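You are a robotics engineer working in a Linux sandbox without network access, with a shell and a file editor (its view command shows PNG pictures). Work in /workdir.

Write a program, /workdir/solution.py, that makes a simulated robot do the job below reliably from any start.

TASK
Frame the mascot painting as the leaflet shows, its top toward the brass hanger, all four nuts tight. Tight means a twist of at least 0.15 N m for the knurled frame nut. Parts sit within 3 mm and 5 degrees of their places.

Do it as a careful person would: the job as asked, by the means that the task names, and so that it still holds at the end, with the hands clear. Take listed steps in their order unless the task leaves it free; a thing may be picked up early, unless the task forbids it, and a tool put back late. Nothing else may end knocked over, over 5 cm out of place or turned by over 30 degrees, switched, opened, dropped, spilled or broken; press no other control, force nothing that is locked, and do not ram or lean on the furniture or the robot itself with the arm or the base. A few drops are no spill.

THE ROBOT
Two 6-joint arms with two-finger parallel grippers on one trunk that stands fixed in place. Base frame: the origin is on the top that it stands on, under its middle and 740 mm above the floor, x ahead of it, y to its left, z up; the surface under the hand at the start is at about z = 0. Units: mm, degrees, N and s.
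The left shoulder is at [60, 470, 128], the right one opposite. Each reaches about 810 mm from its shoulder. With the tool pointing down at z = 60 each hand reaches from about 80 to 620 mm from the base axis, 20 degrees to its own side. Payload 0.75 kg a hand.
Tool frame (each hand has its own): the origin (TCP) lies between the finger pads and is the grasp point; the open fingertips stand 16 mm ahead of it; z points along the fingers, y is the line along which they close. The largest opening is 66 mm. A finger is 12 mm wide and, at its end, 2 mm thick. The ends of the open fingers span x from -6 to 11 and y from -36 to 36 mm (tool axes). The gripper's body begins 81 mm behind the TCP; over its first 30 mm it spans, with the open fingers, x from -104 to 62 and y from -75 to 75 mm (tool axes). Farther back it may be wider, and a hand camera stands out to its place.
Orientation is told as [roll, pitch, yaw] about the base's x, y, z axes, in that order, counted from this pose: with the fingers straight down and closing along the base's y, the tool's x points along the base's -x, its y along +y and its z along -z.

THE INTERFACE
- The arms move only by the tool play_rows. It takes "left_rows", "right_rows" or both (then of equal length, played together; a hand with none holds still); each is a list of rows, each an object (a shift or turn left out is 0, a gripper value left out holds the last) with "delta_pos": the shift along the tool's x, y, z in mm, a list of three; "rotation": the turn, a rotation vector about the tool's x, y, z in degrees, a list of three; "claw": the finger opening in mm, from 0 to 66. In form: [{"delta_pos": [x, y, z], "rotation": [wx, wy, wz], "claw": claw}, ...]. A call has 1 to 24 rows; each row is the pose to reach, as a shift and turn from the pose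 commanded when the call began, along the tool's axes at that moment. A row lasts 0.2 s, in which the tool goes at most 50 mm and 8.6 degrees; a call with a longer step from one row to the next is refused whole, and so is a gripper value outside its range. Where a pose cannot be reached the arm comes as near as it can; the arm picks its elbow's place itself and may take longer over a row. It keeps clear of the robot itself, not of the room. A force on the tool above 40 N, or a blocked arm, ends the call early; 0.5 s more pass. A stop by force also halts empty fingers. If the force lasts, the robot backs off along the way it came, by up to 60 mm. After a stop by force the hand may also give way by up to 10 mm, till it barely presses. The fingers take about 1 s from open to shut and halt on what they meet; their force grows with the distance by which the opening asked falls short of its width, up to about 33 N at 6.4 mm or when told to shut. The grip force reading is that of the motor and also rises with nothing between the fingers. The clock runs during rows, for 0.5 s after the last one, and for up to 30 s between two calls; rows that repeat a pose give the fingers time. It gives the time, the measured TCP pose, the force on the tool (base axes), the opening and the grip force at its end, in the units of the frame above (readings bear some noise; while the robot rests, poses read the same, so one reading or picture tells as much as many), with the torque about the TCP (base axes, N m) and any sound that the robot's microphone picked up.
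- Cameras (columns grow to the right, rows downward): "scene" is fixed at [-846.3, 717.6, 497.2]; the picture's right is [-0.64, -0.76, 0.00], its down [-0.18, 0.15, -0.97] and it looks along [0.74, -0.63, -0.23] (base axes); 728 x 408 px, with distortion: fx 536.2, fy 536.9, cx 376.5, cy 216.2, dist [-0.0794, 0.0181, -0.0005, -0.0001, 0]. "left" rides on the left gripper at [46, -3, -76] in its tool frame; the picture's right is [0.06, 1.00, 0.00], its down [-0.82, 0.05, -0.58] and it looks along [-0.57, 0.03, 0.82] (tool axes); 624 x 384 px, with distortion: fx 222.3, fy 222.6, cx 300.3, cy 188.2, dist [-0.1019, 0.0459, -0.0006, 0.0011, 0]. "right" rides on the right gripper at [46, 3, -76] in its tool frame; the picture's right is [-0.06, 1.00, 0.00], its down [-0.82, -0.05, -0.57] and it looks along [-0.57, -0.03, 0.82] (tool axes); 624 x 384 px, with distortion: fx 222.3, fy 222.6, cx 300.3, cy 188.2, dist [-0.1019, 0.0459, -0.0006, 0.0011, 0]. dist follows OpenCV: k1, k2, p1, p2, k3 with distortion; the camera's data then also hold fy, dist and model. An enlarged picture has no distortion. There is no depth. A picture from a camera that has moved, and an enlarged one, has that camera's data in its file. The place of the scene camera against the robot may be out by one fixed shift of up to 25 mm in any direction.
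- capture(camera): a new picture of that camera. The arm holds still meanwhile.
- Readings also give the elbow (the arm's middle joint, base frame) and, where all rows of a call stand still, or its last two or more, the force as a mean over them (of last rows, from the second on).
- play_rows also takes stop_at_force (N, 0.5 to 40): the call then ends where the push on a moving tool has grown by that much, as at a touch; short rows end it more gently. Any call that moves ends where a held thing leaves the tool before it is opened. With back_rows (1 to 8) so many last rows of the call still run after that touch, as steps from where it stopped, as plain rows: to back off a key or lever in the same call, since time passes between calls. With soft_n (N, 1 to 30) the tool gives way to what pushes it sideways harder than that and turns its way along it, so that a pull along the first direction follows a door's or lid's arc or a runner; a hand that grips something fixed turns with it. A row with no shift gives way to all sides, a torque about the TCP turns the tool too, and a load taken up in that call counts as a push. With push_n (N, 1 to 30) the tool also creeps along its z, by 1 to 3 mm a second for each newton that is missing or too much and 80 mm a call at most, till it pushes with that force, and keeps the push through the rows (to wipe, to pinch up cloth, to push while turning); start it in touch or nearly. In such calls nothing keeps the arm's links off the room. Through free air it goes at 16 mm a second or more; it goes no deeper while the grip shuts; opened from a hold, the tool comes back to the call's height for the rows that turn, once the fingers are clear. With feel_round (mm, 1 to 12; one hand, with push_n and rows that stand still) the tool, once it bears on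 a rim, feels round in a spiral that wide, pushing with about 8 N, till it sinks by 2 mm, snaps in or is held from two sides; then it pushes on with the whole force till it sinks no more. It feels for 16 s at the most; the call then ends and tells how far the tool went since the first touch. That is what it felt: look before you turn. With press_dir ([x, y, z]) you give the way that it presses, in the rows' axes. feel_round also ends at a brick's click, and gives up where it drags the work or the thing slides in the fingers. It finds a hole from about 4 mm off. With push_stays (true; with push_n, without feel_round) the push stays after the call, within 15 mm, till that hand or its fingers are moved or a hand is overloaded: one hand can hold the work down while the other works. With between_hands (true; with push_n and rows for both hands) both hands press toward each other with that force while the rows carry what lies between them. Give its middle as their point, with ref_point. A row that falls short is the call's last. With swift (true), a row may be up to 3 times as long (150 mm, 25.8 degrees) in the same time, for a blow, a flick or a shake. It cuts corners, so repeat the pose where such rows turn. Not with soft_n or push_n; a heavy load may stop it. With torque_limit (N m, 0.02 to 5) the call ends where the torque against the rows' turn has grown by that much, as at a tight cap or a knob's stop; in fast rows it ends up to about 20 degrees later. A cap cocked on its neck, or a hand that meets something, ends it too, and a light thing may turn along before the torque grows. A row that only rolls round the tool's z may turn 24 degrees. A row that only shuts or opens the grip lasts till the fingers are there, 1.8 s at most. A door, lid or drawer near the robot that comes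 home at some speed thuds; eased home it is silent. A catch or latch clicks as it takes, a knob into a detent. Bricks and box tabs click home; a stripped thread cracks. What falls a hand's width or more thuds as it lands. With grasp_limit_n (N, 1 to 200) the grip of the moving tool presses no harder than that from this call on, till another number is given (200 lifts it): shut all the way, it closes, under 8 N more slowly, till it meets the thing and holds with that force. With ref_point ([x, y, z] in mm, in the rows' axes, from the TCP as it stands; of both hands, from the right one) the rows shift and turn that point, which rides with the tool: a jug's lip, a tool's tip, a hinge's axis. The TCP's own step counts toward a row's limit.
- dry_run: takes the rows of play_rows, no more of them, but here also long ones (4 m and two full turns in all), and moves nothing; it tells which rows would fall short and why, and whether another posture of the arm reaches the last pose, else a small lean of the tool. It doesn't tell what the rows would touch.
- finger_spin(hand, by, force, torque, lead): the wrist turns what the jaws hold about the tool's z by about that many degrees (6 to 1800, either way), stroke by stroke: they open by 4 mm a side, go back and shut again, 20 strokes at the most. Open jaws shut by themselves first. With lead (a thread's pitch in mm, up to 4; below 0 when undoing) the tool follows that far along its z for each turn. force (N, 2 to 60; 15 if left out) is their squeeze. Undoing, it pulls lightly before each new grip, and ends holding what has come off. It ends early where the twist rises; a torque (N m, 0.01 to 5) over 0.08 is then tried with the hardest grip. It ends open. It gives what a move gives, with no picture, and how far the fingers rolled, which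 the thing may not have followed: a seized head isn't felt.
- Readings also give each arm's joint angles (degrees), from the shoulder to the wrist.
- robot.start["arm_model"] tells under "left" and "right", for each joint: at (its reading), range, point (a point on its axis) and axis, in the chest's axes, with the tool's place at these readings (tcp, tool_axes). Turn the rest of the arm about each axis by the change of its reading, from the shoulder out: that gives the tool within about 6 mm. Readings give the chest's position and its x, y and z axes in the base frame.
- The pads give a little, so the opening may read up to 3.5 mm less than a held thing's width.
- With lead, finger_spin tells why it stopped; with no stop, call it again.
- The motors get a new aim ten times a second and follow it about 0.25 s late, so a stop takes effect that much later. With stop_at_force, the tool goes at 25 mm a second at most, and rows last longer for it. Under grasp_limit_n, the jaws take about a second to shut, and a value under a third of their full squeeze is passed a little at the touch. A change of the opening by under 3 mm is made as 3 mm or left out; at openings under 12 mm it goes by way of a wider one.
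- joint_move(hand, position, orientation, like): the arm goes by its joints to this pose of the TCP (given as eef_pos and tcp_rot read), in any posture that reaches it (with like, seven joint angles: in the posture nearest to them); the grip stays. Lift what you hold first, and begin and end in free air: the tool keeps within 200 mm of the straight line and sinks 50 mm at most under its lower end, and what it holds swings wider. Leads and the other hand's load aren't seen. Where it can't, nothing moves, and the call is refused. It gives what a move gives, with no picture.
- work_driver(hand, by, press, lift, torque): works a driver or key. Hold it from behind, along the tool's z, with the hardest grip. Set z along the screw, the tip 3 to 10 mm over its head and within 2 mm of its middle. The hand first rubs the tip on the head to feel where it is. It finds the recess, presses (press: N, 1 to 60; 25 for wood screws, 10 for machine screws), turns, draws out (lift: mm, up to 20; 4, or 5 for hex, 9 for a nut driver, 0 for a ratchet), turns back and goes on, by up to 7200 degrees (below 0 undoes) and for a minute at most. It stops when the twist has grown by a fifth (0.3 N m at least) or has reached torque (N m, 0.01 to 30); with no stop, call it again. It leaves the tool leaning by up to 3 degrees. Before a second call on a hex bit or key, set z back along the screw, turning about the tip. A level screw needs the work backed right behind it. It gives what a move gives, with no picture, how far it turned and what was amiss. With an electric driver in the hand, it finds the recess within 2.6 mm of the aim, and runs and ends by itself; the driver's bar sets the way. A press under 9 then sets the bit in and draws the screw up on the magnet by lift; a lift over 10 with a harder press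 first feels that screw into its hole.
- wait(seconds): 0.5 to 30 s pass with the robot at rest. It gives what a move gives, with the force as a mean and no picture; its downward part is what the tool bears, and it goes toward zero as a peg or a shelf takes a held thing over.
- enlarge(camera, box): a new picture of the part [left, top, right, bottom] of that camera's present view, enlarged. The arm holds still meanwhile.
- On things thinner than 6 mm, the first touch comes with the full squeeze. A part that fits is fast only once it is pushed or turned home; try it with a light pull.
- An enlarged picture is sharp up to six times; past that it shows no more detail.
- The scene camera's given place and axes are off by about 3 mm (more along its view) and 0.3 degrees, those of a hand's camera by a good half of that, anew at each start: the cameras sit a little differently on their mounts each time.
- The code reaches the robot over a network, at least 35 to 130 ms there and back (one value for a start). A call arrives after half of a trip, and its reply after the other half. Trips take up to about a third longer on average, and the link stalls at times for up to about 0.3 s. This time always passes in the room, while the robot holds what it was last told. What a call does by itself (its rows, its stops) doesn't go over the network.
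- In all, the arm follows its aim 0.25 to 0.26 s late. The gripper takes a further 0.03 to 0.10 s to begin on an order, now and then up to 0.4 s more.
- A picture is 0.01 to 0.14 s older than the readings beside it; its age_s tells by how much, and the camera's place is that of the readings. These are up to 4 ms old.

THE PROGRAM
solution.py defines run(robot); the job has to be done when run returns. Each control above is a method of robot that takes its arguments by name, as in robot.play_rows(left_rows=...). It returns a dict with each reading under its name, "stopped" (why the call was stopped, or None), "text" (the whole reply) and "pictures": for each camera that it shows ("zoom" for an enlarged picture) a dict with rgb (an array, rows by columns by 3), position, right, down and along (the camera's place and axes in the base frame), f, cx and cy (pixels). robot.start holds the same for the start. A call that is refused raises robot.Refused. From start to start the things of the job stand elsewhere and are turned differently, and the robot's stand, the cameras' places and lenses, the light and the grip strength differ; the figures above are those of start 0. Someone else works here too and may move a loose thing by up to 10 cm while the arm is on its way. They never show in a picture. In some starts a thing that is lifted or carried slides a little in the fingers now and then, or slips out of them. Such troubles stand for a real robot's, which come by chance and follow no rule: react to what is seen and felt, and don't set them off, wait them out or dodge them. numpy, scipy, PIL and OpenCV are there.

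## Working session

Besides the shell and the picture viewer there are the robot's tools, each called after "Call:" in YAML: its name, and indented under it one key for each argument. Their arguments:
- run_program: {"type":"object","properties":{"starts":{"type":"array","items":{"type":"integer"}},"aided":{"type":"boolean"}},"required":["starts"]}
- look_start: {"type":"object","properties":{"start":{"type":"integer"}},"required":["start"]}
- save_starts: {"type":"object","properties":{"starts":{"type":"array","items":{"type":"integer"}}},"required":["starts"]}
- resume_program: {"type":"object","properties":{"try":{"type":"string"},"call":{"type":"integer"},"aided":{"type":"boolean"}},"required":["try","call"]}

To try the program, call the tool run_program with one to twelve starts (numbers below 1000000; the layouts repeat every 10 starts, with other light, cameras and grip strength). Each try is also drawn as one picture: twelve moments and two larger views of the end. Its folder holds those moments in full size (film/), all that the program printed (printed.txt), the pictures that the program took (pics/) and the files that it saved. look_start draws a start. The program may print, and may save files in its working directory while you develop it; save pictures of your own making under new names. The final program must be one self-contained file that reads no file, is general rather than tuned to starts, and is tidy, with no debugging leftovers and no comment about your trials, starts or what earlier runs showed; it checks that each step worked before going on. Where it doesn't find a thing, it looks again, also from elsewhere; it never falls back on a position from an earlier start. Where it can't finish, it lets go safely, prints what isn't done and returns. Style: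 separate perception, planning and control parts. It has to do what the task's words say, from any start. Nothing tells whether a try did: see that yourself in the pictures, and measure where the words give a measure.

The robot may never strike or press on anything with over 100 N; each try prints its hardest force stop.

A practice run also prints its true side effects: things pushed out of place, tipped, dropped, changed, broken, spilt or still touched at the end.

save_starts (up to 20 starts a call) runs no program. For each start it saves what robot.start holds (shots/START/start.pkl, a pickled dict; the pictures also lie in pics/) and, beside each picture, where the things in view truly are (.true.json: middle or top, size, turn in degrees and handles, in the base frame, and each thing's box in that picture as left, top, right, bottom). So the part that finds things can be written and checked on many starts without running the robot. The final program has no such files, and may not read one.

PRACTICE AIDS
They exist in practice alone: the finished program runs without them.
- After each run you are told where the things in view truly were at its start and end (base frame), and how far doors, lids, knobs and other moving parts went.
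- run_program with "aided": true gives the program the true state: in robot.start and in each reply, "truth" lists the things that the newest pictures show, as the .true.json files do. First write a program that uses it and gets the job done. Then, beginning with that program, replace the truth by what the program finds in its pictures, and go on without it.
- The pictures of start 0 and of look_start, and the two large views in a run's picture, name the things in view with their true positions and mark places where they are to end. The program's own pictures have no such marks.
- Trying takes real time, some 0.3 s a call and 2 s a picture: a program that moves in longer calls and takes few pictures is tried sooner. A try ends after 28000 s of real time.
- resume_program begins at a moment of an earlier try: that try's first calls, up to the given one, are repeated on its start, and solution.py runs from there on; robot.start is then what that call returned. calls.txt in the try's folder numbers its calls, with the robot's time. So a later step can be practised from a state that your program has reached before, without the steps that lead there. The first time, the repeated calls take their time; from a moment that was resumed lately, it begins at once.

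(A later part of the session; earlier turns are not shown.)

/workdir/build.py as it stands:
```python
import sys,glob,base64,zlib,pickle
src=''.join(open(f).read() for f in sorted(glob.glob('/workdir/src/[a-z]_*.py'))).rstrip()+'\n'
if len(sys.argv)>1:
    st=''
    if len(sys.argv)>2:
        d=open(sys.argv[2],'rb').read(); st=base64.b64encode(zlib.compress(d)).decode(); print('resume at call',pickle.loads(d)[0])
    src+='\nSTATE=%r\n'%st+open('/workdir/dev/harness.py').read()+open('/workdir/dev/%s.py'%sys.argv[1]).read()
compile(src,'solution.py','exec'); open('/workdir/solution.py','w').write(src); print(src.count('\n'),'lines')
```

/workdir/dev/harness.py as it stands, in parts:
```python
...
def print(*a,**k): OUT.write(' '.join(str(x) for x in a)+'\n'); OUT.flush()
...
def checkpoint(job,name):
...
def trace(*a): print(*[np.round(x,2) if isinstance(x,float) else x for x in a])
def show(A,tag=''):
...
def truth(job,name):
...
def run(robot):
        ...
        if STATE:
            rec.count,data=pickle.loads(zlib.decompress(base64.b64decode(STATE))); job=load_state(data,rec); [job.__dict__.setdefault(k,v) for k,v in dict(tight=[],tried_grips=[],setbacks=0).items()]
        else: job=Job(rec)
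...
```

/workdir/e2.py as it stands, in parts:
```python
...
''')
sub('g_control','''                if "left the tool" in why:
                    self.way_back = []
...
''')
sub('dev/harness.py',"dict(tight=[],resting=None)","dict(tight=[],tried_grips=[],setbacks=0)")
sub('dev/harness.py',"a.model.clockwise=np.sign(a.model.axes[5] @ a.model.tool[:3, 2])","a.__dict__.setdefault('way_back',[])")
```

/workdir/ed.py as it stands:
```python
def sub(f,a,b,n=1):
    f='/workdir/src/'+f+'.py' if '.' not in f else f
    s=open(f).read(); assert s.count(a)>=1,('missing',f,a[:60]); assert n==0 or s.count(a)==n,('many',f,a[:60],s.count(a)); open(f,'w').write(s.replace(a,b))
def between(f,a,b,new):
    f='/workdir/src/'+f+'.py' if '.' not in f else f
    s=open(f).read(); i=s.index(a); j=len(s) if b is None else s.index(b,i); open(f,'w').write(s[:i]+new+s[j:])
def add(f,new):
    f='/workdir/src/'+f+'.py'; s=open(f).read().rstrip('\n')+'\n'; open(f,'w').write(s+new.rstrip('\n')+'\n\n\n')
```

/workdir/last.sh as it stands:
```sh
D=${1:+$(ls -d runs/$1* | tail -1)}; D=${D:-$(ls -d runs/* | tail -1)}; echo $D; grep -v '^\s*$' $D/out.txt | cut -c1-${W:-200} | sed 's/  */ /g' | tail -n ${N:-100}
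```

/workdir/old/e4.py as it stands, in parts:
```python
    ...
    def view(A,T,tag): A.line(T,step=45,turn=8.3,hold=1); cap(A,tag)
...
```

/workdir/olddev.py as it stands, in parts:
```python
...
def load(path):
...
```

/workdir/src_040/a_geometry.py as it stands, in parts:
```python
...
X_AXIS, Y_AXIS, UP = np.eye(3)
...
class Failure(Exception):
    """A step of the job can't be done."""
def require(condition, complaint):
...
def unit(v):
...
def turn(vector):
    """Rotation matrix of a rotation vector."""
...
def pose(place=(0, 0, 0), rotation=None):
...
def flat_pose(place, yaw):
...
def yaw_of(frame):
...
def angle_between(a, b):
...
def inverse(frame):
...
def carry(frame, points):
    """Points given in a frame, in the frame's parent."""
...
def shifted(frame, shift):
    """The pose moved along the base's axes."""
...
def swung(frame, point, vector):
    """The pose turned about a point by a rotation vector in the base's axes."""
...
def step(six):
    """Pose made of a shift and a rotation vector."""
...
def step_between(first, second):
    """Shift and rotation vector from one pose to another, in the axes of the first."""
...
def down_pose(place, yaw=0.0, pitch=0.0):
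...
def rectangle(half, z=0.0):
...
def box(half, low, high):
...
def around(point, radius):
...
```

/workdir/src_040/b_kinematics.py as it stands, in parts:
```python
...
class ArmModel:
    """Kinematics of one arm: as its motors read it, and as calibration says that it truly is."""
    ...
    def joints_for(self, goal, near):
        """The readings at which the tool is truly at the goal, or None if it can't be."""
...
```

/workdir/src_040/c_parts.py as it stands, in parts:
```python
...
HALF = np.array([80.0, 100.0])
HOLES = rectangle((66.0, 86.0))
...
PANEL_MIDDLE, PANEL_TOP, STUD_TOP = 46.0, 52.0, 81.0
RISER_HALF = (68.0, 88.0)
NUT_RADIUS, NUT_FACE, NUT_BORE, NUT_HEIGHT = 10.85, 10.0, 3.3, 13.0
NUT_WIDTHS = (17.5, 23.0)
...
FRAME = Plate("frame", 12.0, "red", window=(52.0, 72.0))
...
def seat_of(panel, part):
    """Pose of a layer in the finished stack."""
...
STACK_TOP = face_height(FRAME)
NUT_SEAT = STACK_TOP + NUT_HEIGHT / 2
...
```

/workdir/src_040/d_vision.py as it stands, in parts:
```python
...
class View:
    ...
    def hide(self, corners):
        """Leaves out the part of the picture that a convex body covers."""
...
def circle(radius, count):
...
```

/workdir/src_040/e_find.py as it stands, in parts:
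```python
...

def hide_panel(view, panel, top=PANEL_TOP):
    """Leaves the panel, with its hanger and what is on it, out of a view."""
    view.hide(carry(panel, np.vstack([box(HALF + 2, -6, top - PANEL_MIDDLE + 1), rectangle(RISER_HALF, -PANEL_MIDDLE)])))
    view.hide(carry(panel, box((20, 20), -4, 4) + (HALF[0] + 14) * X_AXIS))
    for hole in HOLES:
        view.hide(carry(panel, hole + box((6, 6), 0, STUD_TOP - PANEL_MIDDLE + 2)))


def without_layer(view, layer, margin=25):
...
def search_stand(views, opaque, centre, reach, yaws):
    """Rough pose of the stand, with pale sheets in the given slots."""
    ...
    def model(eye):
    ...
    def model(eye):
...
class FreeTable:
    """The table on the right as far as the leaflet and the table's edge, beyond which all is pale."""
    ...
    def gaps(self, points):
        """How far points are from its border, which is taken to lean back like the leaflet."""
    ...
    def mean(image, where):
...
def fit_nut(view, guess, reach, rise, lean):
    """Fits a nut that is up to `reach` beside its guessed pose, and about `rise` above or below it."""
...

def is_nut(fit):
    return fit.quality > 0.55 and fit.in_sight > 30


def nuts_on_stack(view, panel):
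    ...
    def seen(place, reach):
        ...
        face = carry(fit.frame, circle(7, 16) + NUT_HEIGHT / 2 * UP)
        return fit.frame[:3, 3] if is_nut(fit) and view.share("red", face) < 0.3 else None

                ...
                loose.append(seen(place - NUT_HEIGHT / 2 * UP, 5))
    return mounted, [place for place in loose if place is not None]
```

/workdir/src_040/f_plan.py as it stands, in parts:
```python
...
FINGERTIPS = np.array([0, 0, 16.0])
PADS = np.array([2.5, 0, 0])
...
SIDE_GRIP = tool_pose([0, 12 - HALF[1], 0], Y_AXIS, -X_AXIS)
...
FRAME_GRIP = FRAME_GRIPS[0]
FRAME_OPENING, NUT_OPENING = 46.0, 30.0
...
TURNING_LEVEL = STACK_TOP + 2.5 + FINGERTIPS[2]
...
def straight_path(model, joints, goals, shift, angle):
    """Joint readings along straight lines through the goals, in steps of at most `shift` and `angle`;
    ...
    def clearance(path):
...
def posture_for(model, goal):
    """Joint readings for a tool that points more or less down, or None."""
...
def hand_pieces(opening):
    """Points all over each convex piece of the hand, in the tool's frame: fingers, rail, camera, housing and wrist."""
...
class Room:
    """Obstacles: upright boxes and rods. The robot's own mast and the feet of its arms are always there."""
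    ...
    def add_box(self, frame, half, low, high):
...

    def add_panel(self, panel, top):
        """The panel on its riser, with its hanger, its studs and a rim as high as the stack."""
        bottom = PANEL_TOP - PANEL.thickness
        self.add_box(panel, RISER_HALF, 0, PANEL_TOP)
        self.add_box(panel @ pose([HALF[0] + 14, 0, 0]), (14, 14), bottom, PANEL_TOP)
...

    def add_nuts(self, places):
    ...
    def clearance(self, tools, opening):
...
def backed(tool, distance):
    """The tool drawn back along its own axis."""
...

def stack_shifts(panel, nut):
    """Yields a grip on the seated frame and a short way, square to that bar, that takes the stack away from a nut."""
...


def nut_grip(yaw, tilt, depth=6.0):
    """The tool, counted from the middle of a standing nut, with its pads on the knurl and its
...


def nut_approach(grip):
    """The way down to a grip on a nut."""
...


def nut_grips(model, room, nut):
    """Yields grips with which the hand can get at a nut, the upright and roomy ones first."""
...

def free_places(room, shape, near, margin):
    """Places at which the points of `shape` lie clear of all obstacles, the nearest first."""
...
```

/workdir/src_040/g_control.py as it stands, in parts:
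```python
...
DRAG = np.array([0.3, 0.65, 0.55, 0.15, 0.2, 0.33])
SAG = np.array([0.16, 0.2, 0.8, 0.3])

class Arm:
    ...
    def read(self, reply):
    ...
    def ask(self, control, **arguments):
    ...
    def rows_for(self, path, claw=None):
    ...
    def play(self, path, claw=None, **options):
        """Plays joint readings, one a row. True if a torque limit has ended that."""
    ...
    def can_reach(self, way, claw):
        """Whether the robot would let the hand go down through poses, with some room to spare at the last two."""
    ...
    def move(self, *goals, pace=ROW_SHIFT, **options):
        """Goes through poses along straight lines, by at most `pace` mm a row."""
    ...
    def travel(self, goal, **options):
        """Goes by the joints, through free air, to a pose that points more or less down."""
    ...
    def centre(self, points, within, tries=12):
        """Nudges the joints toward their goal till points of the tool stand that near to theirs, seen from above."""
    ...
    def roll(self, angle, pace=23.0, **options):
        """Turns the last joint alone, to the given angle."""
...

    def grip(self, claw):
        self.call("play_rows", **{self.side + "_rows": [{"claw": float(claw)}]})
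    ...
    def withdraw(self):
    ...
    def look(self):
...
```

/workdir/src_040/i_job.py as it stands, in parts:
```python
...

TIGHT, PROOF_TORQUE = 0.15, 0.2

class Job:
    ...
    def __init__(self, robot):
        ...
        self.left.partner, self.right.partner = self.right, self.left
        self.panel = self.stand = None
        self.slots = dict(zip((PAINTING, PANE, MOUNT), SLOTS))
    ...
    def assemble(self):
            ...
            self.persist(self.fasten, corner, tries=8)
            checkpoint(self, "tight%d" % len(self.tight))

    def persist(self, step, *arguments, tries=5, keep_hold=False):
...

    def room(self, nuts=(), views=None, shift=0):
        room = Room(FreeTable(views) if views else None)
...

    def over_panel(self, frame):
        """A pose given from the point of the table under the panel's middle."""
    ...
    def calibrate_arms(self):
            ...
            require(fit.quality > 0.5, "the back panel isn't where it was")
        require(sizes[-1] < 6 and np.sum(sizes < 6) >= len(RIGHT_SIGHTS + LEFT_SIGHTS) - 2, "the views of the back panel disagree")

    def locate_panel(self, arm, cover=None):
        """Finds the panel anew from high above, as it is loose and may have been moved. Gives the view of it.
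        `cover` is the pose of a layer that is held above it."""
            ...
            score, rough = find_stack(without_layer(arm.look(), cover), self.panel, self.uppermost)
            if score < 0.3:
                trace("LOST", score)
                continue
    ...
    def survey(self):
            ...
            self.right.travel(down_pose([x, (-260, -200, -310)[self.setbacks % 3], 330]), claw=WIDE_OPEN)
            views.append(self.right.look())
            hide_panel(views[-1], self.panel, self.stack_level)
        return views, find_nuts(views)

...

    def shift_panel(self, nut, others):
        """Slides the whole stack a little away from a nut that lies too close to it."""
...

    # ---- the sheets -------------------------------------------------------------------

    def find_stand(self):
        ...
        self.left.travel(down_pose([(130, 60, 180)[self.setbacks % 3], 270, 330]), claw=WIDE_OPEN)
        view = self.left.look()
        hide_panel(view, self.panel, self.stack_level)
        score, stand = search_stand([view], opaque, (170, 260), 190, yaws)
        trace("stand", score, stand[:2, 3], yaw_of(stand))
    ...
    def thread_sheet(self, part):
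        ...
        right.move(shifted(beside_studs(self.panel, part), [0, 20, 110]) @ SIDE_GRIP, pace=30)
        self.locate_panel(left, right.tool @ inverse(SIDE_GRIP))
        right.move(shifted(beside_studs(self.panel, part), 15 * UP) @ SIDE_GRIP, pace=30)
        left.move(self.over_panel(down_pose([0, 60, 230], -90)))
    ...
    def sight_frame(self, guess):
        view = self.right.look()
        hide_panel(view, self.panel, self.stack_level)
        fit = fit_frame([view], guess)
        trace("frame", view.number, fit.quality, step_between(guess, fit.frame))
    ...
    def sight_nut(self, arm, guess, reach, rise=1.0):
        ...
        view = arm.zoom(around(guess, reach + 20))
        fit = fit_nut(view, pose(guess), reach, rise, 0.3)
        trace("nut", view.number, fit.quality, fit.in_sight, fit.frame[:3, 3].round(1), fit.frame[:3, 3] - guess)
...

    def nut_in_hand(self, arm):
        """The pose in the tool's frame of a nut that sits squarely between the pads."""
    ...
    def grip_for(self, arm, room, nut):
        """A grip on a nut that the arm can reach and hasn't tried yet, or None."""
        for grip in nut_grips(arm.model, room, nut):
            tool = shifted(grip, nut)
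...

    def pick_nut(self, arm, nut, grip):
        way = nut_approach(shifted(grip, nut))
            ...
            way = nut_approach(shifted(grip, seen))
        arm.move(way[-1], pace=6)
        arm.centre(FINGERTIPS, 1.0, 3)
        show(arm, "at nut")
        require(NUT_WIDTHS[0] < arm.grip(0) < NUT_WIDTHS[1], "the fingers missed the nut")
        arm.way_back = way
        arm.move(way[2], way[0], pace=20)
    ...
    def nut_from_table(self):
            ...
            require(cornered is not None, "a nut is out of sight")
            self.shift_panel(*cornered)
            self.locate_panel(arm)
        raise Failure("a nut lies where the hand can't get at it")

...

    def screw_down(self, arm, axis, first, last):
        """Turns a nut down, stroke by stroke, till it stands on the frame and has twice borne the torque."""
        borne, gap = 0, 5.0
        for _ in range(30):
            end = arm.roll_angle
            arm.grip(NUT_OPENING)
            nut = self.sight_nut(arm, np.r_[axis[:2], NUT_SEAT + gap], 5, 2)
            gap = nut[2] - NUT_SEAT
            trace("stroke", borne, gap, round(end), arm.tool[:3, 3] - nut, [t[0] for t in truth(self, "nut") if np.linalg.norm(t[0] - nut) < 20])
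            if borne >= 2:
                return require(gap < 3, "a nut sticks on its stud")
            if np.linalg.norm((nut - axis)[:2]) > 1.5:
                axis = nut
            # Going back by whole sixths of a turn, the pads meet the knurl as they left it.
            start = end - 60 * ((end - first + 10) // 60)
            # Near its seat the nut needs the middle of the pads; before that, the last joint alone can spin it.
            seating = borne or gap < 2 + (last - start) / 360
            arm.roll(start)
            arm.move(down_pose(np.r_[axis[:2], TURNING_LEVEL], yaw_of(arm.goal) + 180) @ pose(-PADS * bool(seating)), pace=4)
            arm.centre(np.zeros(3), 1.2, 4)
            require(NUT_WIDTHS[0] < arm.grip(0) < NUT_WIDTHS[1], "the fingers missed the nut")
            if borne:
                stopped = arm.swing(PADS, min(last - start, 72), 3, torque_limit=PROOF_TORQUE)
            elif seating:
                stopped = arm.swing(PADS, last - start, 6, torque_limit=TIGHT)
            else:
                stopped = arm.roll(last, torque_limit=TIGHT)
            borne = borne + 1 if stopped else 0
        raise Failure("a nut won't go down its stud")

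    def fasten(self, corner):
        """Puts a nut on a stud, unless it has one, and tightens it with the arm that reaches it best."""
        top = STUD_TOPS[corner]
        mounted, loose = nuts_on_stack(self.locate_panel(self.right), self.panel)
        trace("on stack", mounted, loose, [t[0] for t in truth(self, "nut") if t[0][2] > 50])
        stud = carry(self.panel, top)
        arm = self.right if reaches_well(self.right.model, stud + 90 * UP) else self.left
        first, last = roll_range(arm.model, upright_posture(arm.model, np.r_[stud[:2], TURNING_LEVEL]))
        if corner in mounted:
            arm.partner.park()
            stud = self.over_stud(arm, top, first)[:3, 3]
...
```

View /workdir/t.png

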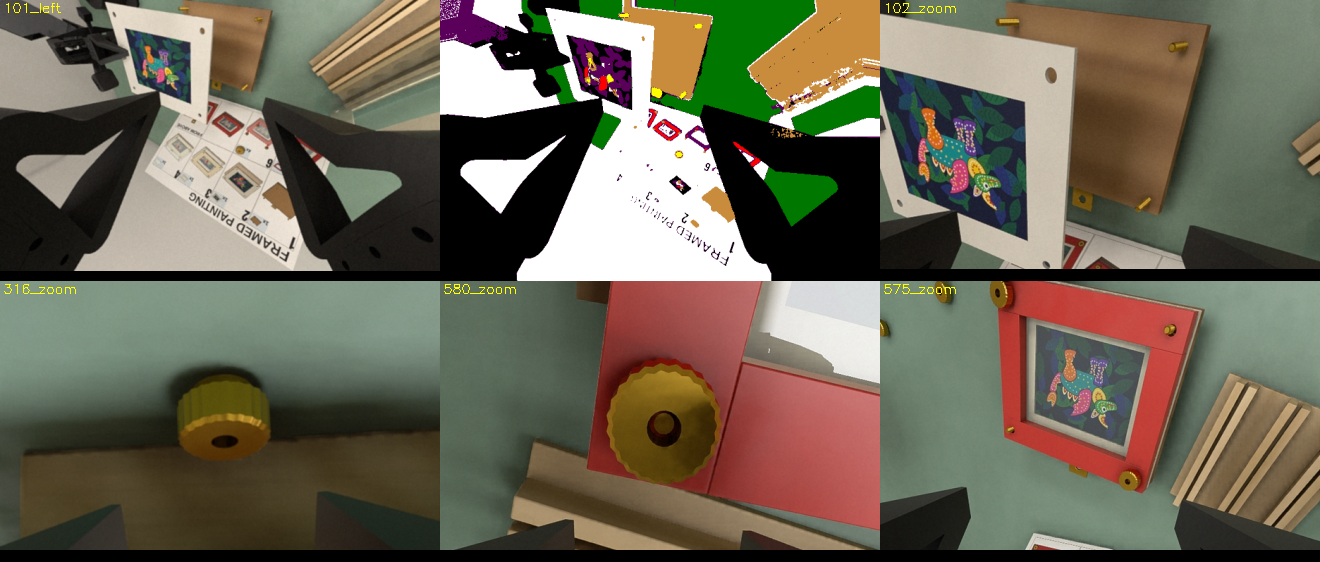

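```bash
cd /workdir && cat > e1.py <<'E'
from ed import *
# riser stays where the panel stood at first
sub('e_find','''def hide_panel(view, panel, top=PANEL_TOP):
    """Leaves the panel, with its hanger and what is on it, out of a view."""
    view.hide(carry(panel, np.vstack([box(HALF + 2, -6, top - PANEL_MIDDLE + 1), rectangle(RISER_HALF, -PANEL_MIDDLE)])))
''','''def without_panel(view, panel, riser, top):
    """The view with the panel left out, along with its riser, its hanger and what is on it."""
    view.hide(np.vstack([carry(panel, box(HALF + 2, -6, top - PANEL_MIDDLE + 1)), carry(riser, box(RISER_HALF, -PANEL_MIDDLE, -6))]))
''')
sub('e_find','''STUD_TOP - PANEL_MIDDLE + 2)))
''','''STUD_TOP - PANEL_MIDDLE + 2)))
    return view
''')
sub('e_find','''    return mounted, [place for place in loose if place is not None]
''','''    loose = [place for place in loose if place is not None]
    mounted += [corner for corner, stud in enumerate(studs) if any(np.linalg.norm(place - stud) < 10 for place in loose)]
    return mounted, [place for place in loose if np.linalg.norm(place - studs, axis=1).min() >= 10]
''')
sub('f_plan','''    def add_panel(self, panel, top):''','''    def add_panel(self, panel, riser, top):''')
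sub('f_plan','''self.add_box(panel, RISER_HALF, 0, PANEL_TOP)''','''self.add_box(riser, RISER_HALF, 0, bottom)
        self.add_box(panel, HALF, bottom, PANEL_TOP)''')
between('f_plan','def stack_shifts(','def nut_grip(','''def stack_grip(panel):
    """The tool on the right bar of the seated frame."""
    return shifted(seat_of(panel, FRAME), 2.5 * UP) @ FRAME_GRIP


def drift_between(first, second):
    """How far the studs of the panel move from one pose to another."""
    return np.linalg.norm(carry(first, HOLES) - carry(second, HOLES), axis=1).max()


''')
between('f_plan','def nut_approach(','def free_places(','''def fingertip_touch(yaw, tilt):
    """The tool, counted from the point that the lower corner of its shut fingers touches."""
    return down_pose([0, 0, 0], yaw, tilt) @ pose(np.sign(tilt) * 6 * X_AXIS - FINGERTIPS - PADS)


def nut_approach(grip):
    """The way down to a grip on a nut."""
    back = backed(grip, 70)
    return [shifted(back, max(150 - back[2, 3], 35) * UP), shifted(back, 30 * UP), back, backed(grip, 30), backed(grip, 12), grip]


def hand_poses(model, room, place, tool_for, opening):
    """Yields poses tool_for(yaw, tilt), counted from a place, that the hand can get to; the upright and roomy ones first."""
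    body, options = np.vstack(hand_pieces(opening)[2:]), []
    for tilt, yaw in product((0, 20, -20, 33, -35, 43, -46, -56), range(-180, 180, 10)):
        way = nut_approach(shifted(tool_for(yaw, tilt), place))
        gap = room.clearance(way, opening)
        if gap > 1 and carry(way[-1], body)[:, 2].min() > 5:
            options.append((min(gap, 9) - (4 + abs(tilt) / 25 if tilt else 0) - abs(yaw) / 180, way))
    for _, way in sorted(options, key=lambda option: -option[0]):
        joints = posture_for(model, way[0])
        if joints is not None and abs(joints[5]) < 160 and straight_path(model, joints, way[2:], 40, 10):
            yield shifted(way[-1], -place)


def nut_drags(model, room, nut):
    """Yields a touch on the far rim of a cornered nut, counted from its middle, and a pull that takes it into the open."""
    least = min(room.gaps(nut) - 1, NUT_RADIUS + 2)
    pulls = [pull for pull in circle(50, 24) if room.gaps(np.linspace(nut, nut + pull, 12)).min() > least]
    for pull in sorted(pulls, key=lambda pull: -room.gaps(nut + pull))[:4]:
        rim = NUT_HEIGHT / 2 * UP - 6 * unit(pull)
        for touch in hand_poses(model, room, nut + rim, fingertip_touch, 0):
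            if room.clearance([shifted(touch, nut + rim + part * pull) for part in (0, 0.25, 0.5, 1)], 0) > 3:
                yield shifted(touch, rim), pull


''')
sub('g_control','''    def grip(self, claw):''','''    def twist(self, point, angle):
        """The same by one small step. Gives the torque that stands against it then."""
        joints = self.model.joints_for(swung(self.goal, carry(self.goal, point), -angle * UP), self.goal_joints)
        require(joints is not None, f"the {self.side} wrist can't turn any further")
        self.play([joints])
        return self.torque[2]

    def grip(self, claw):''')
sub('i_job','TIGHT, PROOF_TORQUE = 0.15, 0.2','SEAT_TORQUE, PROOF_TORQUE, PROOF_STEP = 0.1, 0.21, 2.5')
sub('i_job','self.panel = self.stand = None','self.panel = self.riser = self.stand = None')
between('i_job','    def room(self','    def over_panel','''    def room(self, nuts=(), views=None, panel=None):
        room = Room(FreeTable(views) if views else None)
        room.add_panel(self.panel if panel is None else panel, self.riser, self.stack_level)
        room.add_nuts(nuts)
        return room

    def look_past_panel(self, arm):
        return without_panel(arm.look(), self.panel, self.riser, self.stack_level)

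''')
sub('i_job','''"the views of the back panel disagree")
''','''"the views of the back panel disagree")
        self.locate_panel(self.right)
        self.riser = self.panel
''')
sub('i_job','''            if score < 0.3:
                trace("LOST"''','''            if score < (0.3 if cover is None else 0.15):
                trace("LOST"''')
sub('i_job','''            views.append(self.right.look())
            hide_panel(views[-1], self.panel, self.stack_level)
''','''            views.append(self.look_past_panel(self.right))
''')
sub('i_job','''        view = self.left.look()
        hide_panel(view, self.panel, self.stack_level)
        score, stand = search_stand([view], ''','''        score, stand = search_stand([self.look_past_panel(self.left)], ''')
sub('i_job','''        view = self.right.look()
        hide_panel(view, self.panel, self.stack_level)
''','''        view = self.look_past_panel(self.right)
''')
between('i_job','    def shift_panel(','    # ---- the sheets','''    def slide_panel(self, goal):
        """Slides the whole stack on its riser."""
        arm, grip = self.right, stack_grip(self.panel)
        trace("slide panel", step_between(self.panel, goal)[[0, 1, 5]])
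        arm.travel(backed(grip, 100), claw=FRAME_OPENING)
        arm.move(backed(grip, 25))
        arm.centre(FINGERTIPS, 1.0)
        self.grip_bar(grip)
        arm.move(stack_grip(goal), pace=3)
        arm.centre(FINGERTIPS, 1.0, 4)
        arm.grip(FRAME_OPENING)
        arm.withdraw()
        self.locate_panel(arm)

    def centre_panel(self, within):
        """Slides the stack back to where the panel stood at first, as the work on the nuts makes it creep."""
        aim = self.riser
        self.locate_panel(self.right)
        for _ in range(4):
            if drift_between(self.panel, self.riser) > within:
                self.slide_panel(aim)
                aim = aim @ step(np.clip(0.7 * step_between(self.panel, self.riser), -4, 4))
        require(drift_between(self.panel, self.riser) < within + 5, "the stack won't go back to its place")

    def free_nut(self, nut, others):
        """Draws a nut that can't be gripped where it lies into the open, with the stack slid aside if need be."""
        arm, away = self.right, unit((self.riser[:3, 3] - nut) * [1, 1, 0])
        for panel in [self.panel] + [shifted(self.riser, distance * away) for distance in (20, 30)]:
            for touch, pull in islice(nut_drags(arm.model, self.room(others, panel=panel), nut), 60):
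                if all(arm.can_reach(nut_approach(shifted(touch, place)), 0) for place in (nut, nut + pull)):
                    if panel is not self.panel:
                        self.slide_panel(panel)
                    return self.drag_nut(nut, touch, pull)
        raise Failure("a nut lies where the hand can't get at it")

    def drag_nut(self, nut, touch, pull):
        arm, way = self.right, nut_approach(shifted(touch, nut))
        trace("drag", nut, pull, yaw_of(touch), angle_between(touch[:3, 2], -UP) * np.sign(touch[2, 0]))
        arm.travel(way[0], claw=0)
        arm.move(way[2], pace=20)
        arm.centre(FINGERTIPS, 2)
        tool = shifted(touch, self.sight_nut(arm, nut, 15))
        arm.move(backed(shifted(tool, 5 * UP), 20), shifted(tool, 5 * UP), pace=6)
        arm.centre(FINGERTIPS, 1.0, 3)
        arm.move(shifted(tool, -3 * UP), shifted(tool, pull - 3 * UP), pace=3)
        show(arm, "dragged")
        arm.move(shifted(tool, pull + 8 * UP), pace=4)
        arm.withdraw()

''')
sub('i_job','''        self.locate_panel(left, right.tool @ inverse(SIDE_GRIP))
''','''        if self.setbacks:
            self.locate_panel(left, right.tool @ inverse(SIDE_GRIP))
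''')
between('i_job','        fit = fit_nut(view, pose(guess), reach, rise, 0.3)','    def nut_in_hand','''        for height in (0, -2 * rise, 2 * rise):
            fit = fit_nut(view, pose(guess + height * UP), reach, rise, 0.3)
            trace("nut", view.number, fit.quality, fit.in_sight, fit.frame[:3, 3].round(1), fit.frame[:3, 3] - guess)
            if is_nut(view, fit):
                return fit.frame[:3, 3]
        raise Failure("the nut isn't where it should be")

''')
sub('e_find','''def is_nut(fit):
    return fit.quality > 0.55 and fit.in_sight > 30
''','''def is_nut(view, fit):
    """Whether a fit is a true one. From low down, fewer of a nut's edges stand out."""
    from_above = angle_between(view.eye - fit.frame[:3, 3], UP) < 55
    return fit.quality > (0.55 if from_above else 0.45) and fit.in_sight > 30
''')
sub('e_find','is_nut(fit) and view.share','is_nut(view, fit) and view.share')
sub('i_job','for grip in nut_grips(arm.model, room, nut):','for grip in hand_poses(arm.model, room, nut, nut_grip, NUT_OPENING):')
sub('i_job','''            self.shift_panel(*cornered)
            self.locate_panel(arm)
''','''            self.free_nut(*cornered)
            self.centre_panel(12)
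''')
between('i_job','    def screw_down(','    def fasten(','''    def screw_down(self, arm, axis, first, last):
        """Turns a nut down, stroke by stroke, till it stands on the frame and has borne the proof torque."""
        seated, tight, gap = False, False, 5.0
        for _ in range(30):
            end = arm.roll_angle - 4 * PROOF_STEP * seated
            arm.grip(NUT_OPENING)
            nut = self.sight_nut(arm, np.r_[axis[:2], NUT_SEAT + gap], 5, 2)
            gap = nut[2] - NUT_SEAT
            trace("stroke", seated + tight, gap, round(end), arm.tool[:3, 3] - nut, [t[:2] for t in truth(self, "nut") if np.linalg.norm(t[0] - nut) < 20], [t[:2] for t in truth(self, "back")])
            if tight:
                return require(gap < 3, "a nut sticks on its stud")
            if np.linalg.norm((nut - axis)[:2]) > 1.5:
                axis = nut
            # Going back by whole sixths of a turn, the pads meet the knurl as they left it.
            start = end - 60 * ((end - first + 10) // 60)
            # Near its seat the nut needs the middle of the pads; before that, the last joint alone can spin it.
            near = seated or gap < 2 + (last - start) / 360
            arm.roll(start)
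            arm.move(down_pose(np.r_[axis[:2], TURNING_LEVEL], yaw_of(arm.goal) + 180) @ pose(-PADS * near), pace=4)
            arm.centre(np.zeros(3), 1.2, 4)
            if seated:
                seated = tight = self.prove_tight(arm)
            else:
                self.grip_nut(arm)
                seated = (arm.swing(PADS, last - start, 6, torque_limit=SEAT_TORQUE) if near
                          else arm.roll(last, torque_limit=1.5 * SEAT_TORQUE))
        raise Failure("a nut won't go down its stud")

    def prove_tight(self, arm):
        """Turns a seated nut on in small steps. True once it bears the proof torque on top of the wrist's own friction."""
        friction = np.mean([arm.twist(PADS, PROOF_STEP) for _ in range(4)][1:])
        self.grip_nut(arm)
        twists = [0.0]
        while len(twists) < (34 if max(twists) > 0.08 else 9):
            twists.append(arm.twist(PADS, PROOF_STEP) - friction)
            # Where the torque stays just short of the proof, the whole stack has begun to turn on its riser.
            if np.mean(twists[-2:]) > PROOF_TORQUE or np.mean(twists[-5:]) > 0.85 * PROOF_TORQUE:
                trace("proof", friction, np.array(twists[1:]))
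                return True
        trace("NO PROOF", friction, np.array(twists[1:]))
        return False

''')
sub('i_job','''        require(NUT_WIDTHS[0] < arm.grip(0) < NUT_WIDTHS[1], "the fingers missed the nut")
        arm.way_back''','''        self.grip_nut(arm)
        arm.way_back''')
sub('i_job','''    def pick_nut(self''','''    @staticmethod
    def grip_nut(arm):
        require(NUT_WIDTHS[0] < arm.grip(0) < NUT_WIDTHS[1], "the fingers missed the nut")

    def pick_nut(self''')
sub('i_job','''            checkpoint(self, "tight%d" % len(self.tight))
''','''            self.persist(self.centre_panel, 12 if len(self.tight) < 4 else 2.5)
            checkpoint(self, "tight%d" % len(self.tight))
''')
sub('dev/harness.py','setbacks=0)','setbacks=0,riser=job.panel)')
E
python3 e1.py && cat > t3.py <<'E'
exec(open('lib.py').read())
for t in (30,-30,0):
    T=fingertip_touch(20,t); print(t,carry(T,FINGERTIPS+PADS+np.array([[6,0,0],[-6,0,0]])))
st,log,views=pickle.load(open('runs/040_start8/log.pkl','rb'))
M=ArmModel(st,'right'); riser=flat_pose([157,50,46],0); nut=np.array([74,-34.3,6.5]); away=unit((riser[:3,3]-nut)*[1,1,0])
for d in (0,20,30):
    room=Room(); room.add_panel(shifted(riser,d*away),riser,STACK_TOP); t=time.time()
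    print(d,[(round(np.degrees(np.arctan2(-T[1,2],-T[0,2]))),round(angle_between(T[:3,2],-UP)*np.sign(T[2,0])),round(np.degrees(np.arctan2(p[1],p[0])))) for T,p in islice(nut_drags(M,room,nut),25)],time.time()-t)
E
python3 t3.py
```

```text
30 [[-9.77 -3.55  6.  ]
 [ 0.    0.    0.  ]]
-30 [[0.   0.   0.  ]
 [9.77 3.55 6.  ]]
0 [[-5.64 -2.05  0.  ]
 [ 5.64  2.05  0.  ]]
0 [] 3.0276904106140137
20 [(-120, -56, -98), (-110, -56, -98), (-100, -56, -98), (-110, -46, -98), (-110, 43, -98), (-120, -56, -112), (-110, -56, -112), (-100, -56, -112), (-120, -56, -83), (-110, -56, -83), (-100, -56, -83), (-110, -46, -83), (-110, 43, -83), (-100, -46, -83), (-120, -56, -128), (-110, -56, -128)] 3.5296852588653564
30 [(-120, -56, -98), (-110, -56, -98), (-110, -46, -98), (-100, -56, -98), (-100, -46, -98), (-110, 43, -98), (-100, 43, -98), (-100, -35, -98), (-80, -56, -98), (-120, -56, -112), (-110, -56, -112), (-110, -46, -112), (-100, -56, -112), (-100, -46, -112), (-120, -56, -83), (-110, -56, -83), (-110, -46, -83), (-100, -56, -83), (-100, -46, -83), (-110, 43, -83), (-100, 43, -83), (-100, -35, -83), (-100, 33, -83), (-80, -56, -83), (-120, -56, -128)] 3.668039560317993
```

```bash
cd /workdir && cat > dev/x10.py <<'E'
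def experiment(job):
    arm=job.right; job.locate_panel(arm); job.riser=job.panel
    nut=np.array([74,-34.3,6.5]); import re
    for d in range(-140,-39,10):
        row=[]
        for tilt in (20,33,43,-35,-46,-56):
            T=shifted(fingertip_touch(d if tilt<0 else d+180,tilt),nut+[0,6,6.5])
            if abs(np.degrees(np.arctan2(-T[1,2],-T[0,2]))-d)>5: T=shifted(fingertip_touch(d+180 if tilt<0 else d,tilt),nut+[0,6,6.5])
            q=posture_for(arm.model,T)
            gaps=[job.room(panel=shifted(job.riser,np.array(s))).clearance(nut_approach(T),0) for s in ([0,0,0],[20,20,0],[0,28,0])]
            if q is None: row.append('none'); continue
            txt=arm.ask('dry_run',**arm.rows_for([q],0))['text']
            m=re.search(r'\(row 1: ([^;]*)',txt)
            row.append('%d:%s g%d/%d/%d q3 %d q5 %d'%(tilt,'ok' if 'fall short' not in txt else (m.group(1)[-14:] if m else txt[-60:]),*gaps,q[2],q[4]))
        print(d,' | '.join(row))
E
python3 build.py x10 runs/040_start8/ck_framed.pkl
```

```text
resume at call 280
2219 lines
```

Call:
resume_program:
  try: "040_start8"
  call: 280
  aided: true

```text
start 8: the program ran to its end; ended at 472 s after 68 calls; force stops 0; side effects: none; picture: runs/042_start8/film.png
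truly, at the start (base frame, mm): mascot painting middle [129.0, 222.0, 86.0], turned 5.0 degrees; cream window mount middle [121.0, 318.0, 86.0], turned 5.0 degrees; clear acrylic pane middle [125.0, 270.0, 86.0], turned 5.0 degrees; red picture frame middle [205.0, -176.0, 6.0], turned -87.0 degrees; knurled frame nut middle [76.0, -33.0, 7.0], turned -95.0 degrees; knurled frame nut middle [28.0, -83.0, 7.0], turned -82.0 degrees; knurled frame nut middle [13.0, -257.0, 7.0], turned -64.0 degrees; knurled frame nut middle [-7.0, -307.0, 7.0], turned -80.0 degrees; slotted sheet stand middle [125.0, 268.0, 13.0], turned -85.0 degrees; frame back panel middle [174.0, 50.0, 61.0], turned -90.0 degrees; leaflet middle [473.0, -22.0, 133.0], turned -108.0 degrees
truly, at the end (base frame, mm): mascot painting middle [158.0, 50.0, 54.0], turned -90.0 degrees; cream window mount middle [159.0, 51.0, 56.0], turned -90.0 degrees; clear acrylic pane middle [159.0, 51.0, 59.0], turned -90.0 degrees; red picture frame middle [158.0, 52.0, 67.0], turned -89.0 degrees; knurled frame nut middle [76.0, -33.0, 7.0], turned -95.0 degrees; knurled frame nut middle [28.0, -83.0, 7.0], turned -82.0 degrees; knurled frame nut middle [13.0, -257.0, 7.0], turned -64.0 degrees; knurled frame nut middle [-7.0, -307.0, 7.0], turned -80.0 degrees; frame back panel middle [173.0, 52.0, 61.0], turned -90.0 degrees; slotted sheet stand middle [125.0, 270.0, 13.0], turned -85.0 degrees; leaflet middle [473.0, -22.0, 133.0], turned -108.0 degrees
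```

```bash
cd /workdir && N=14 W=300 sh last.sh
```

```text
runs/042_start8
locate 1 0.88 0.85 [-1.4 0.37 0.36] [-0.42 -0.98 0.29 -0.18 0.08 -0.2 ] [168.89 52.55] [([173.0, 52.0, 61.0], -90.0)]
-140 20: the shoulder) g-22/-22/-22 q3 106 q5 46 | 33: the shoulder) g-24/-24/-24 q3 113 q5 42 | 43: the shoulder) g-23/-23/-23 q3 117 q5 44 | -35:e robot's body g-25/-25/-25 q3 113 q5 42 | -46:e robot's body g-22/-22/-22 q3 117 q5 45 | -56:e robot's body g-13/-13/-13 q3 120 q5 52
-130 20: the shoulder) g-24/-24/-24 q3 108 q5 41 | 33: the shoulder) g-20/-20/-20 q3 116 q5 34 | 43: the shoulder) g-15/-15/-15 q3 122 q5 36 | -35:e robot's body g-20/-20/-20 q3 117 q5 34 | -46:e robot's body g-13/-13/-13 q3 122 q5 37 | -56:e robot's body g-1/-1/-1 q3 126 q5 45
-120 20: the shoulder) g-15/-15/-15 q3 110 q5 38 | 33: the shoulder) g-13/-13/-13 q3 120 q5 27 | 43: the shoulder) g-6/-2/-2 q3 126 q5 27 | -35:e robot's body g-12/-12/-12 q3 120 q5 26 | -46:e robot's body g-6/-1/-1 q3 127 q5 29 | -56:e robot's body g-4/8/8 q3 131 q5 38
-110 20: the shoulder) g-14/-14/-14 q3 111 q5 35 | 33: the shoulder) g-13/-1/-1 q3 122 q5 20 | 43: the shoulder) g-7/4/4 q3 129 q5 18 | -35:e robot's body g-13/-1/-1 q3 122 q5 19 | -46:e robot's body g-6/5/5 q3 130 q5 20 | -56:e robot's body g-5/6/6 q3 135 q5 33
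-100 20: the shoulder) g-12/-5/-5 q3 112 q5 33 | 33: the shoulder) g-11/3/3 q3 123 q5 14 | 43: the shoulder) g-10/4/4 q3 131 q5 10 | -35:e robot's body g-11/4/4 q3 124 q5 12 | -46:e robot's body g-8/4/4 q3 132 q5 13 | -56:e robot's body g-5/5/5 q3 137 q5 29
-90 none | 33:e robot's body g-11/0/0 q3 124 q5 12 | 43:e robot's body g-13/4/4 q3 131 q5 -4 | -35:e robot's body g-11/1/1 q3 124 q5 10 | -46:m this posture g-11/4/4 q3 132 q5 -9 | -56:m this posture g-5/4/4 q3 138 q5 -27
-80 20:e robot's body g-13/0/-6 q3 112 q5 33 | 33:e robot's body g-12/-1/-1 q3 123 q5 16 | 43:e robot's body g-12/2/2 q3 130 q5 13 | -35:e robot's body g-12/0/0 q3 123 q5 14 | -46:e robot's body g-12/3/3 q3 131 q5 15 | -56:e robot's body g-7/3/3 q3 137 q5 30
-70 20:e robot's body g-11/0/-9 q3 111 q5 36 | 33:e robot's body g-12/-1/-1 q3 121 q5 22 | 43:e robot's body g-13/0/0 q3 128 q5 21 | -35:e robot's body g-12/-2/-2 q3 122 q5 21 | -46:e robot's body g-13/0/0 q3 129 q5 23 | -56:e robot's body g-11/2/2 q3 134 q5 35
-60 20:ok g-10/-2/-8 q3 109 q5 39 | 33:ok g-13/-1/-2 q3 119 q5 30 | 43:ok g-12/-3/-3 q3 124 q5 30 | -35:ok g-13/-2/-2 q3 119 q5 29 | -46:ok g-11/-2/-2 q3 125 q5 32 | -56:ok g-12/0/0 q3 129 q5 41
-50 20:ok g-11/-3/-7 q3 107 q5 43 | 33:ok g-11/-1/-5 q3 115 q5 37 | 43:ok g-12/-3/-3 q3 120 q5 39 | -35:ok g-13/-2/-4 q3 115 q5 37 | -46:ok g-11/-4/-4 q3 121 q5 40 | -56:ok g-11/-3/-3 q3 124 q5 48
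-40 20:ok g-13/-5/-5 q3 105 q5 47 | 33:ok g-13/-4/-7 q3 111 q5 44 | 43:ok g-13/-4/-3 q3 115 q5 47 | -35:ok g-13/-4/-6 q3 111 q5 45 | -46:ok g-13/-5/-4 q3 115 q5 48 | -56:ok g-12/-7/-7 q3 117 q5 55
END t 461.0 calls 348 views 2 cpu 1
```

```bash
cd /workdir && cat > t3.py <<'E'
exec(open('lib.py').read())
riser=flat_pose([157,50,46],0); nut=np.array([74,-34.3,6.5])
for s in ([0,30,0],[21,21,0],[28,28,0],[30,0,0],[40,0,0],[35,20,0]):
    room=Room(); room.add_panel(shifted(riser,np.array(s)),riser,STACK_TOP); res=[]
    for a in (90,135,180):
      rim=6.5*UP+6*np.array([np.cos(np.radians(a)),np.sin(np.radians(a)),0])
      for tilt,yaw in product((0,10,-10,20,-20,33,-35,43,-46,-56),range(-180,180,10)):
        T=shifted(fingertip_touch(yaw,tilt),nut+rim); d=round(np.degrees(np.arctan2(-T[1,2],-T[0,2])))
        if tilt and d<-70: continue
        res.append((round(room.clearance(nut_approach(T),0),1),a,yaw,tilt))
    print(s,sorted(res)[::-1][:7])
E
python3 t3.py | sed 's/np.float64//g'
```

```text
[0, 30, 0] [((6.8), 180, 110, -56), ((5.7), 180, 110, -46), ((4.9), 180, 120, -56), ((4.9), 180, -70, 43), ((4.4), 180, -70, 33), ((4.3), 135, 110, -56), ((4.2), 180, 110, -35)]
[21, 21, 0] [((6.8), 180, 110, -56), ((6.4), 180, 110, -20), ((6.4), 180, -70, 20), ((5.7), 180, 110, -46), ((4.9), 180, 120, -56), ((4.9), 180, -70, 43), ((4.5), 180, -60, 20)]
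[28, 28, 0] [((6.8), 180, 110, -56), ((6.4), 180, 110, -20), ((6.4), 180, -70, 20), ((6.3), 180, 10, 10), ((5.8), 180, 20, 10), ((5.8), 180, -160, -10), ((5.7), 180, 110, -46)]
[30, 0, 0] [((6.4), 180, 110, -20), ((6.4), 180, -70, 20), ((6.2), 180, 110, -56), ((5.9), 180, 10, 10), ((5.7), 180, 110, -46), ((5.1), 180, 110, -10), ((5.1), 180, -70, 10)]
[40, 0, 0] [((6.8), 180, 110, -56), ((6.4), 180, 110, -20), ((6.4), 180, -70, 20), ((6.3), 180, 10, 10), ((5.8), 180, 20, 10), ((5.8), 180, -160, -10), ((5.7), 180, 110, -46)]
[35, 20, 0] [((6.8), 180, 110, -56), ((6.4), 180, 110, -20), ((6.4), 180, -70, 20), ((6.3), 180, 10, 10), ((5.8), 180, 20, 10), ((5.8), 180, -160, -10), ((5.7), 180, 110, -46)]
```

```bash
cd /workdir && cat > e1.py <<'E'
from ed import *
sub('f_plan','''        rim = NUT_HEIGHT / 2 * UP - 6 * unit(pull)
''','''        rim = max((NUT_HEIGHT / 2 * UP - 7 * turn(side * UP) @ unit(pull) for side in (0, -50, 50)), key=lambda rim: room.gaps(nut + rim))
''')
sub('f_plan','for part in (0, 0.25, 0.5, 1)], 0) > 3:','for part in (0, 0.25, 0.5, 1)], 0) > 2:')
E
python3 e1.py; cat > dev/x10.py <<'E'
def experiment(job):
    arm=job.right; job.locate_panel(arm); job.riser=job.panel
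    views,nuts=job.survey(); print(nuts)
    nut=min(nuts,key=lambda n:np.linalg.norm(n-[74,-34,6]))
    job.free_nut(nut,[n for n in nuts[:4] if n is not nut])
    job.centre_panel(2.5)
    print(truth(job,'nut'))
E
python3 build.py x10 runs/040_start8/ck_framed.pkl
```

```text
resume at call 280
2211 lines
```

Call:
resume_program:
  try: "040_start8"
  call: 280
  aided: true

```text
start 8: the program ran to its end; ended at 634 s after 196 calls; force stops 0; side effects: none; picture: runs/043_start8/film.png
truly, at the start (base frame, mm): mascot painting middle [129.0, 222.0, 86.0], turned 5.0 degrees; cream window mount middle [121.0, 318.0, 86.0], turned 5.0 degrees; clear acrylic pane middle [125.0, 270.0, 86.0], turned 5.0 degrees; red picture frame middle [205.0, -176.0, 6.0], turned -87.0 degrees; knurled frame nut middle [76.0, -33.0, 7.0], turned -95.0 degrees; knurled frame nut middle [28.0, -83.0, 7.0], turned -82.0 degrees; knurled frame nut middle [13.0, -257.0, 7.0], turned -64.0 degrees; knurled frame nut middle [-7.0, -307.0, 7.0], turned -80.0 degrees; slotted sheet stand middle [125.0, 268.0, 13.0], turned -85.0 degrees; frame back panel middle [174.0, 50.0, 61.0], turned -90.0 degrees; leaflet middle [473.0, -22.0, 133.0], turned -108.0 degrees
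truly, at the end (base frame, mm): mascot painting middle [159.0, 51.0, 54.0], turned -90.0 degrees; cream window mount middle [159.0, 52.0, 56.0], turned -90.0 degrees; clear acrylic pane middle [159.0, 52.0, 59.0], turned -90.0 degrees; red picture frame middle [158.0, 53.0, 67.0], turned -90.0 degrees; knurled frame nut middle [79.0, -32.0, 7.0], turned -89.0 degrees; knurled frame nut middle [28.0, -83.0, 7.0], turned -82.0 degrees; knurled frame nut middle [13.0, -257.0, 7.0], turned -64.0 degrees; knurled frame nut middle [-7.0, -307.0, 7.0], turned -80.0 degrees; frame back panel middle [173.0, 52.0, 61.0], turned -90.0 degrees; slotted sheet stand middle [125.0, 270.0, 13.0], turned -85.0 degrees; leaflet middle [473.0, -22.0, 133.0], turned -108.0 degrees
```

```bash
cd /workdir && N=24 W=200 sh last.sh
```

```text
runs/043_start8
locate 1 0.88 0.85 [-1.35 0.42 0.34] [-0.57 -0.97 0.3 -0.18 0.09 -0.18] [168.79 52.59] [([173.0, 52.0, 61.0], -90.0)]
[array([ 26. , -86. , 6.5]), array([ 72. , -34. , 6.5]), array([ -6. , -310. , 6.5]), array([ 14. , -260. , 6.5]), array([376. , -34. , 6.5])]
slide panel [21.13 21.3 0. ]
at frame r t508 p [156.4 -33.5 80.4] dp [-0.1 -0.3 0.4] dq [ 0.08 -0.12 0.11 -0.17 -0.06 -0.03] F [ 0.1 0.9 -0.3] M [ 0.07 0.02 -0.01] w 46.0
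locate 6 0.91 0.83 [16.51 23.2 0.77] [-0.2 -1.22 0.63 -0.29 -0.03 0.04] [184.77 75.1 ] [([188.0, 74.0, 61.0], -89.0)]
drag [ 72. -34. 6.5] [ 19.13 -46.19 0. ] -50.0 -35.0
nut 7 0.77 60 [ 73.9 -35. 6.6] [ 1.92 -1. 0.13]
dragged r t546 p [ 86.4 -80.7 28.3] dp [-1.4 0.1 0.2] dq [ 0.32 -0.17 0.23 0.24 -0.45 -0.13] F [-0.4 0.9 0.4] M [-0.1 0.04 0.03] w 0.0
locate 9 0.89 0.84 [0.4 0.14 0.14] [-0.42 -0.77 0.09 -0.04 -0.04 -0.09] [184.87 74.95] [([188.0, 74.0, 61.0], -89.0)]
slide panel [-16.74 -21.64 -0.85]
at frame r t568 p [173.8 -11.4 77.7] dp [-0. -0.5 -2.3] dq [-0.08 0.15 0.22 0.15 -0.23 -0.08] F [ 0.3 -0.9 -0.6] M [ 0.01 -0.02 -0.01] w 46.3
locate 11 0.8 0.88 [-11.65 -22.37 -1.17] [-0.21 -0.39 0.3 -0.09 0.01 -0.26] [173.78 51.86] [([178.0, 52.0, 61.0], -90.0)]
slide panel [-8.41 1.38 0.99]
at frame r t593 p [159.3 -35.3 79.5] dp [-1.3 -1.3 -0.5] dq [ 0.14 -0.13 0.33 -0.03 -0. -0.01] F [ 0.4 -0.2 -1.3] M [ 0.06 -0.06 -0.05] w 46.4
locate 13 0.85 0.86 [-1.66 1.41 0.17] [-0.71 -0.9 0.23 -0.13 -0. 0.06] [171.45 52.52] [([176.0, 52.0, 61.0], -90.0)]
slide panel [-7.91 0.81 1.01]
at frame r t620 p [158.3 -32.8 77.7] dp [-0.3 0.5 -2.3] dq [ 0.02 0.37 -0.11 0.07 -0.04 -0.14] F [ 0.3 0.1 -0.4] M [-0.07 -0.04 -0.05] w 46.4
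locate 15 0.88 0.87 [-2.8 1.25 0.25] [-0.83 -0.9 0.08 -0.09 0.03 -0.13] [167.86 52.98] [([173.0, 52.0, 61.0], -90.0)]
[([79.0, -32.0, 7.0], -89.0, 0, [0.0, 13.0]), ([28.0, -83.0, 7.0], -82.0, 0, [0.0, 13.0]), ([13.0, -257.0, 7.0], -64.0, 0, [0.0, 13.0]), ([-7.0, -307.0, 7.0], -80.0, 0, [0.0, 13.0])]
END t 633.6 calls 476 views 16 cpu 15
```

```bash
cd /workdir && cat > e1.py <<'E'
from ed import *
between('i_job','    def drag_nut(','    # ---- the sheets','''    def drag_nut(self, nut, touch, pull):
        arm = self.right
        trace("drag", nut, pull, yaw_of(touch), angle_between(touch[:3, 2], -UP) * np.sign(touch[2, 0]))
        tool = self.approach_nut(arm, nut, shifted(touch, 4 * UP), 14)[-1]
        arm.grip(0)
        arm.move(tool, pace=6)
        arm.centre(FINGERTIPS, 1.0, 3)
        trace(arm.zoom(around(nut, 30)).number)
        arm.move(shifted(tool, -7 * UP), pace=3)
        trace(arm.zoom(around(nut, 30)).number, arm.force)
        arm.move(shifted(arm.goal, pull), pace=3)
        show(arm, "dragged")
        trace(arm.zoom(around(nut + pull, 30)).number)
        arm.move(shifted(tool, pull + 4 * UP), pace=4)
        arm.withdraw()

''')
between('i_job','    def pick_nut(','        arm.move(way[-1], pace=6)','''    def approach_nut(self, arm, nut, grip, opening):
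        """Goes most of the way to a pose that is counted from a nut, steering by sight. Gives the whole way."""
        way, seen = nut_approach(shifted(grip, nut)), nut
        arm.travel(way[0], claw=opening)
        for stop, reach in ((2, 15), (3, 5)):
            arm.move(way[stop], pace=20)
            arm.centre(FINGERTIPS, reach / 4)
            seen = self.sight_nut(arm, np.r_[seen[:2], nut[2]], reach)
            way = nut_approach(shifted(grip, seen))
        return way

    def pick_nut(self, arm, nut, grip):
        self.tried_grips.append(shifted(grip, nut))
        trace("pick", arm.side, nut, yaw_of(grip), angle_between(grip[:3, 2], -UP) * np.sign(grip[2, 0]))
        way = self.approach_nut(arm, nut, grip, NUT_OPENING)
''')
sub('i_job','''        arm.move(stack_grip(goal), pace=3)
''','''        arm.move(shifted(stack_grip(goal), np.clip((stack_grip(goal) - grip)[0, 3], -SHOULDER_PLAY, SHOULDER_PLAY) * X_AXIS), pace=3)
''')
sub('g_control','SAG = np','# How far the tool gives way along x, unknown to the readings, before it moves a load.\nSHOULDER_PLAY = 4.0\nSAG = np')
E
python3 e1.py; python3 build.py x10 runs/040_start8/ck_framed.pkl; sed -n 1,105p src/b_kinematics.py | grep -n "def true_pose" -B22 -A14 | cut -d- -f2- | cut -c1-170
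```

```text
resume at call 280
2219 lines
            slope = np.vstack([np.radians(np.cross(axes, tool[:3, 3] - points)).T, 3 * axes.T])
            change = np.linalg.solve(slope.T @ slope + 1e-3 * np.eye(6), slope.T @ miss)
            joints += change * min(1.0, 15 / np.abs(change).max())
        return None

    def refine(self, tool, joints):
        """Joint angles to a finer step than they are read, from the tool's pose."""
        fine = self.solve(tool, joints)
        return joints if fine is None or np.abs(fine - joints).max() > 1.5 else fine

    def weight_torques(self, joints):
        """Rough torque of the arm's own weight on joints 2 to 5."""
        tool, points, axes = self.chain(joints)
        weights = [(points[2], 7.0, 2), (points[3], 6.0, 3), (carry(tool, [0, 0, -110]), 8.0, 5)]
        return np.array([sum(axes[j] @ np.cross(at - points[j], -force * UP)
                             for at, force, beyond in weights if j < beyond) for j in range(1, 5)]) / 1000

    def joint_errors(self, joints, errors=None, torques=None):
        errors = self.errors if errors is None else errors
        torques = self.weight_torques(joints) if torques is None else torques
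        return errors[:6] + np.r_[0, errors[6:10] * torques, 0]

79:    def true_pose(self, joints, errors=None, torques=None):
        return self.read_pose(joints + self.joint_errors(joints, errors, torques))

    def slope(self, joints, point):
        """How far a point of the tool goes for a degree of each joint."""
        tool, points, axes = self.chain(joints + self.joint_errors(joints))
        return np.radians(np.cross(axes, carry(tool, point) - points)).T

    def mount(self, errors=None):
        """The camera's pose in the tool's frame."""
        return self.read_mount @ step((self.errors if errors is None else errors)[10:])

    def joints_for(self, goal, near):
        """The readings at which the tool is truly at the goal, or None if it can't be."""
        true = self.solve(goal, near)
```

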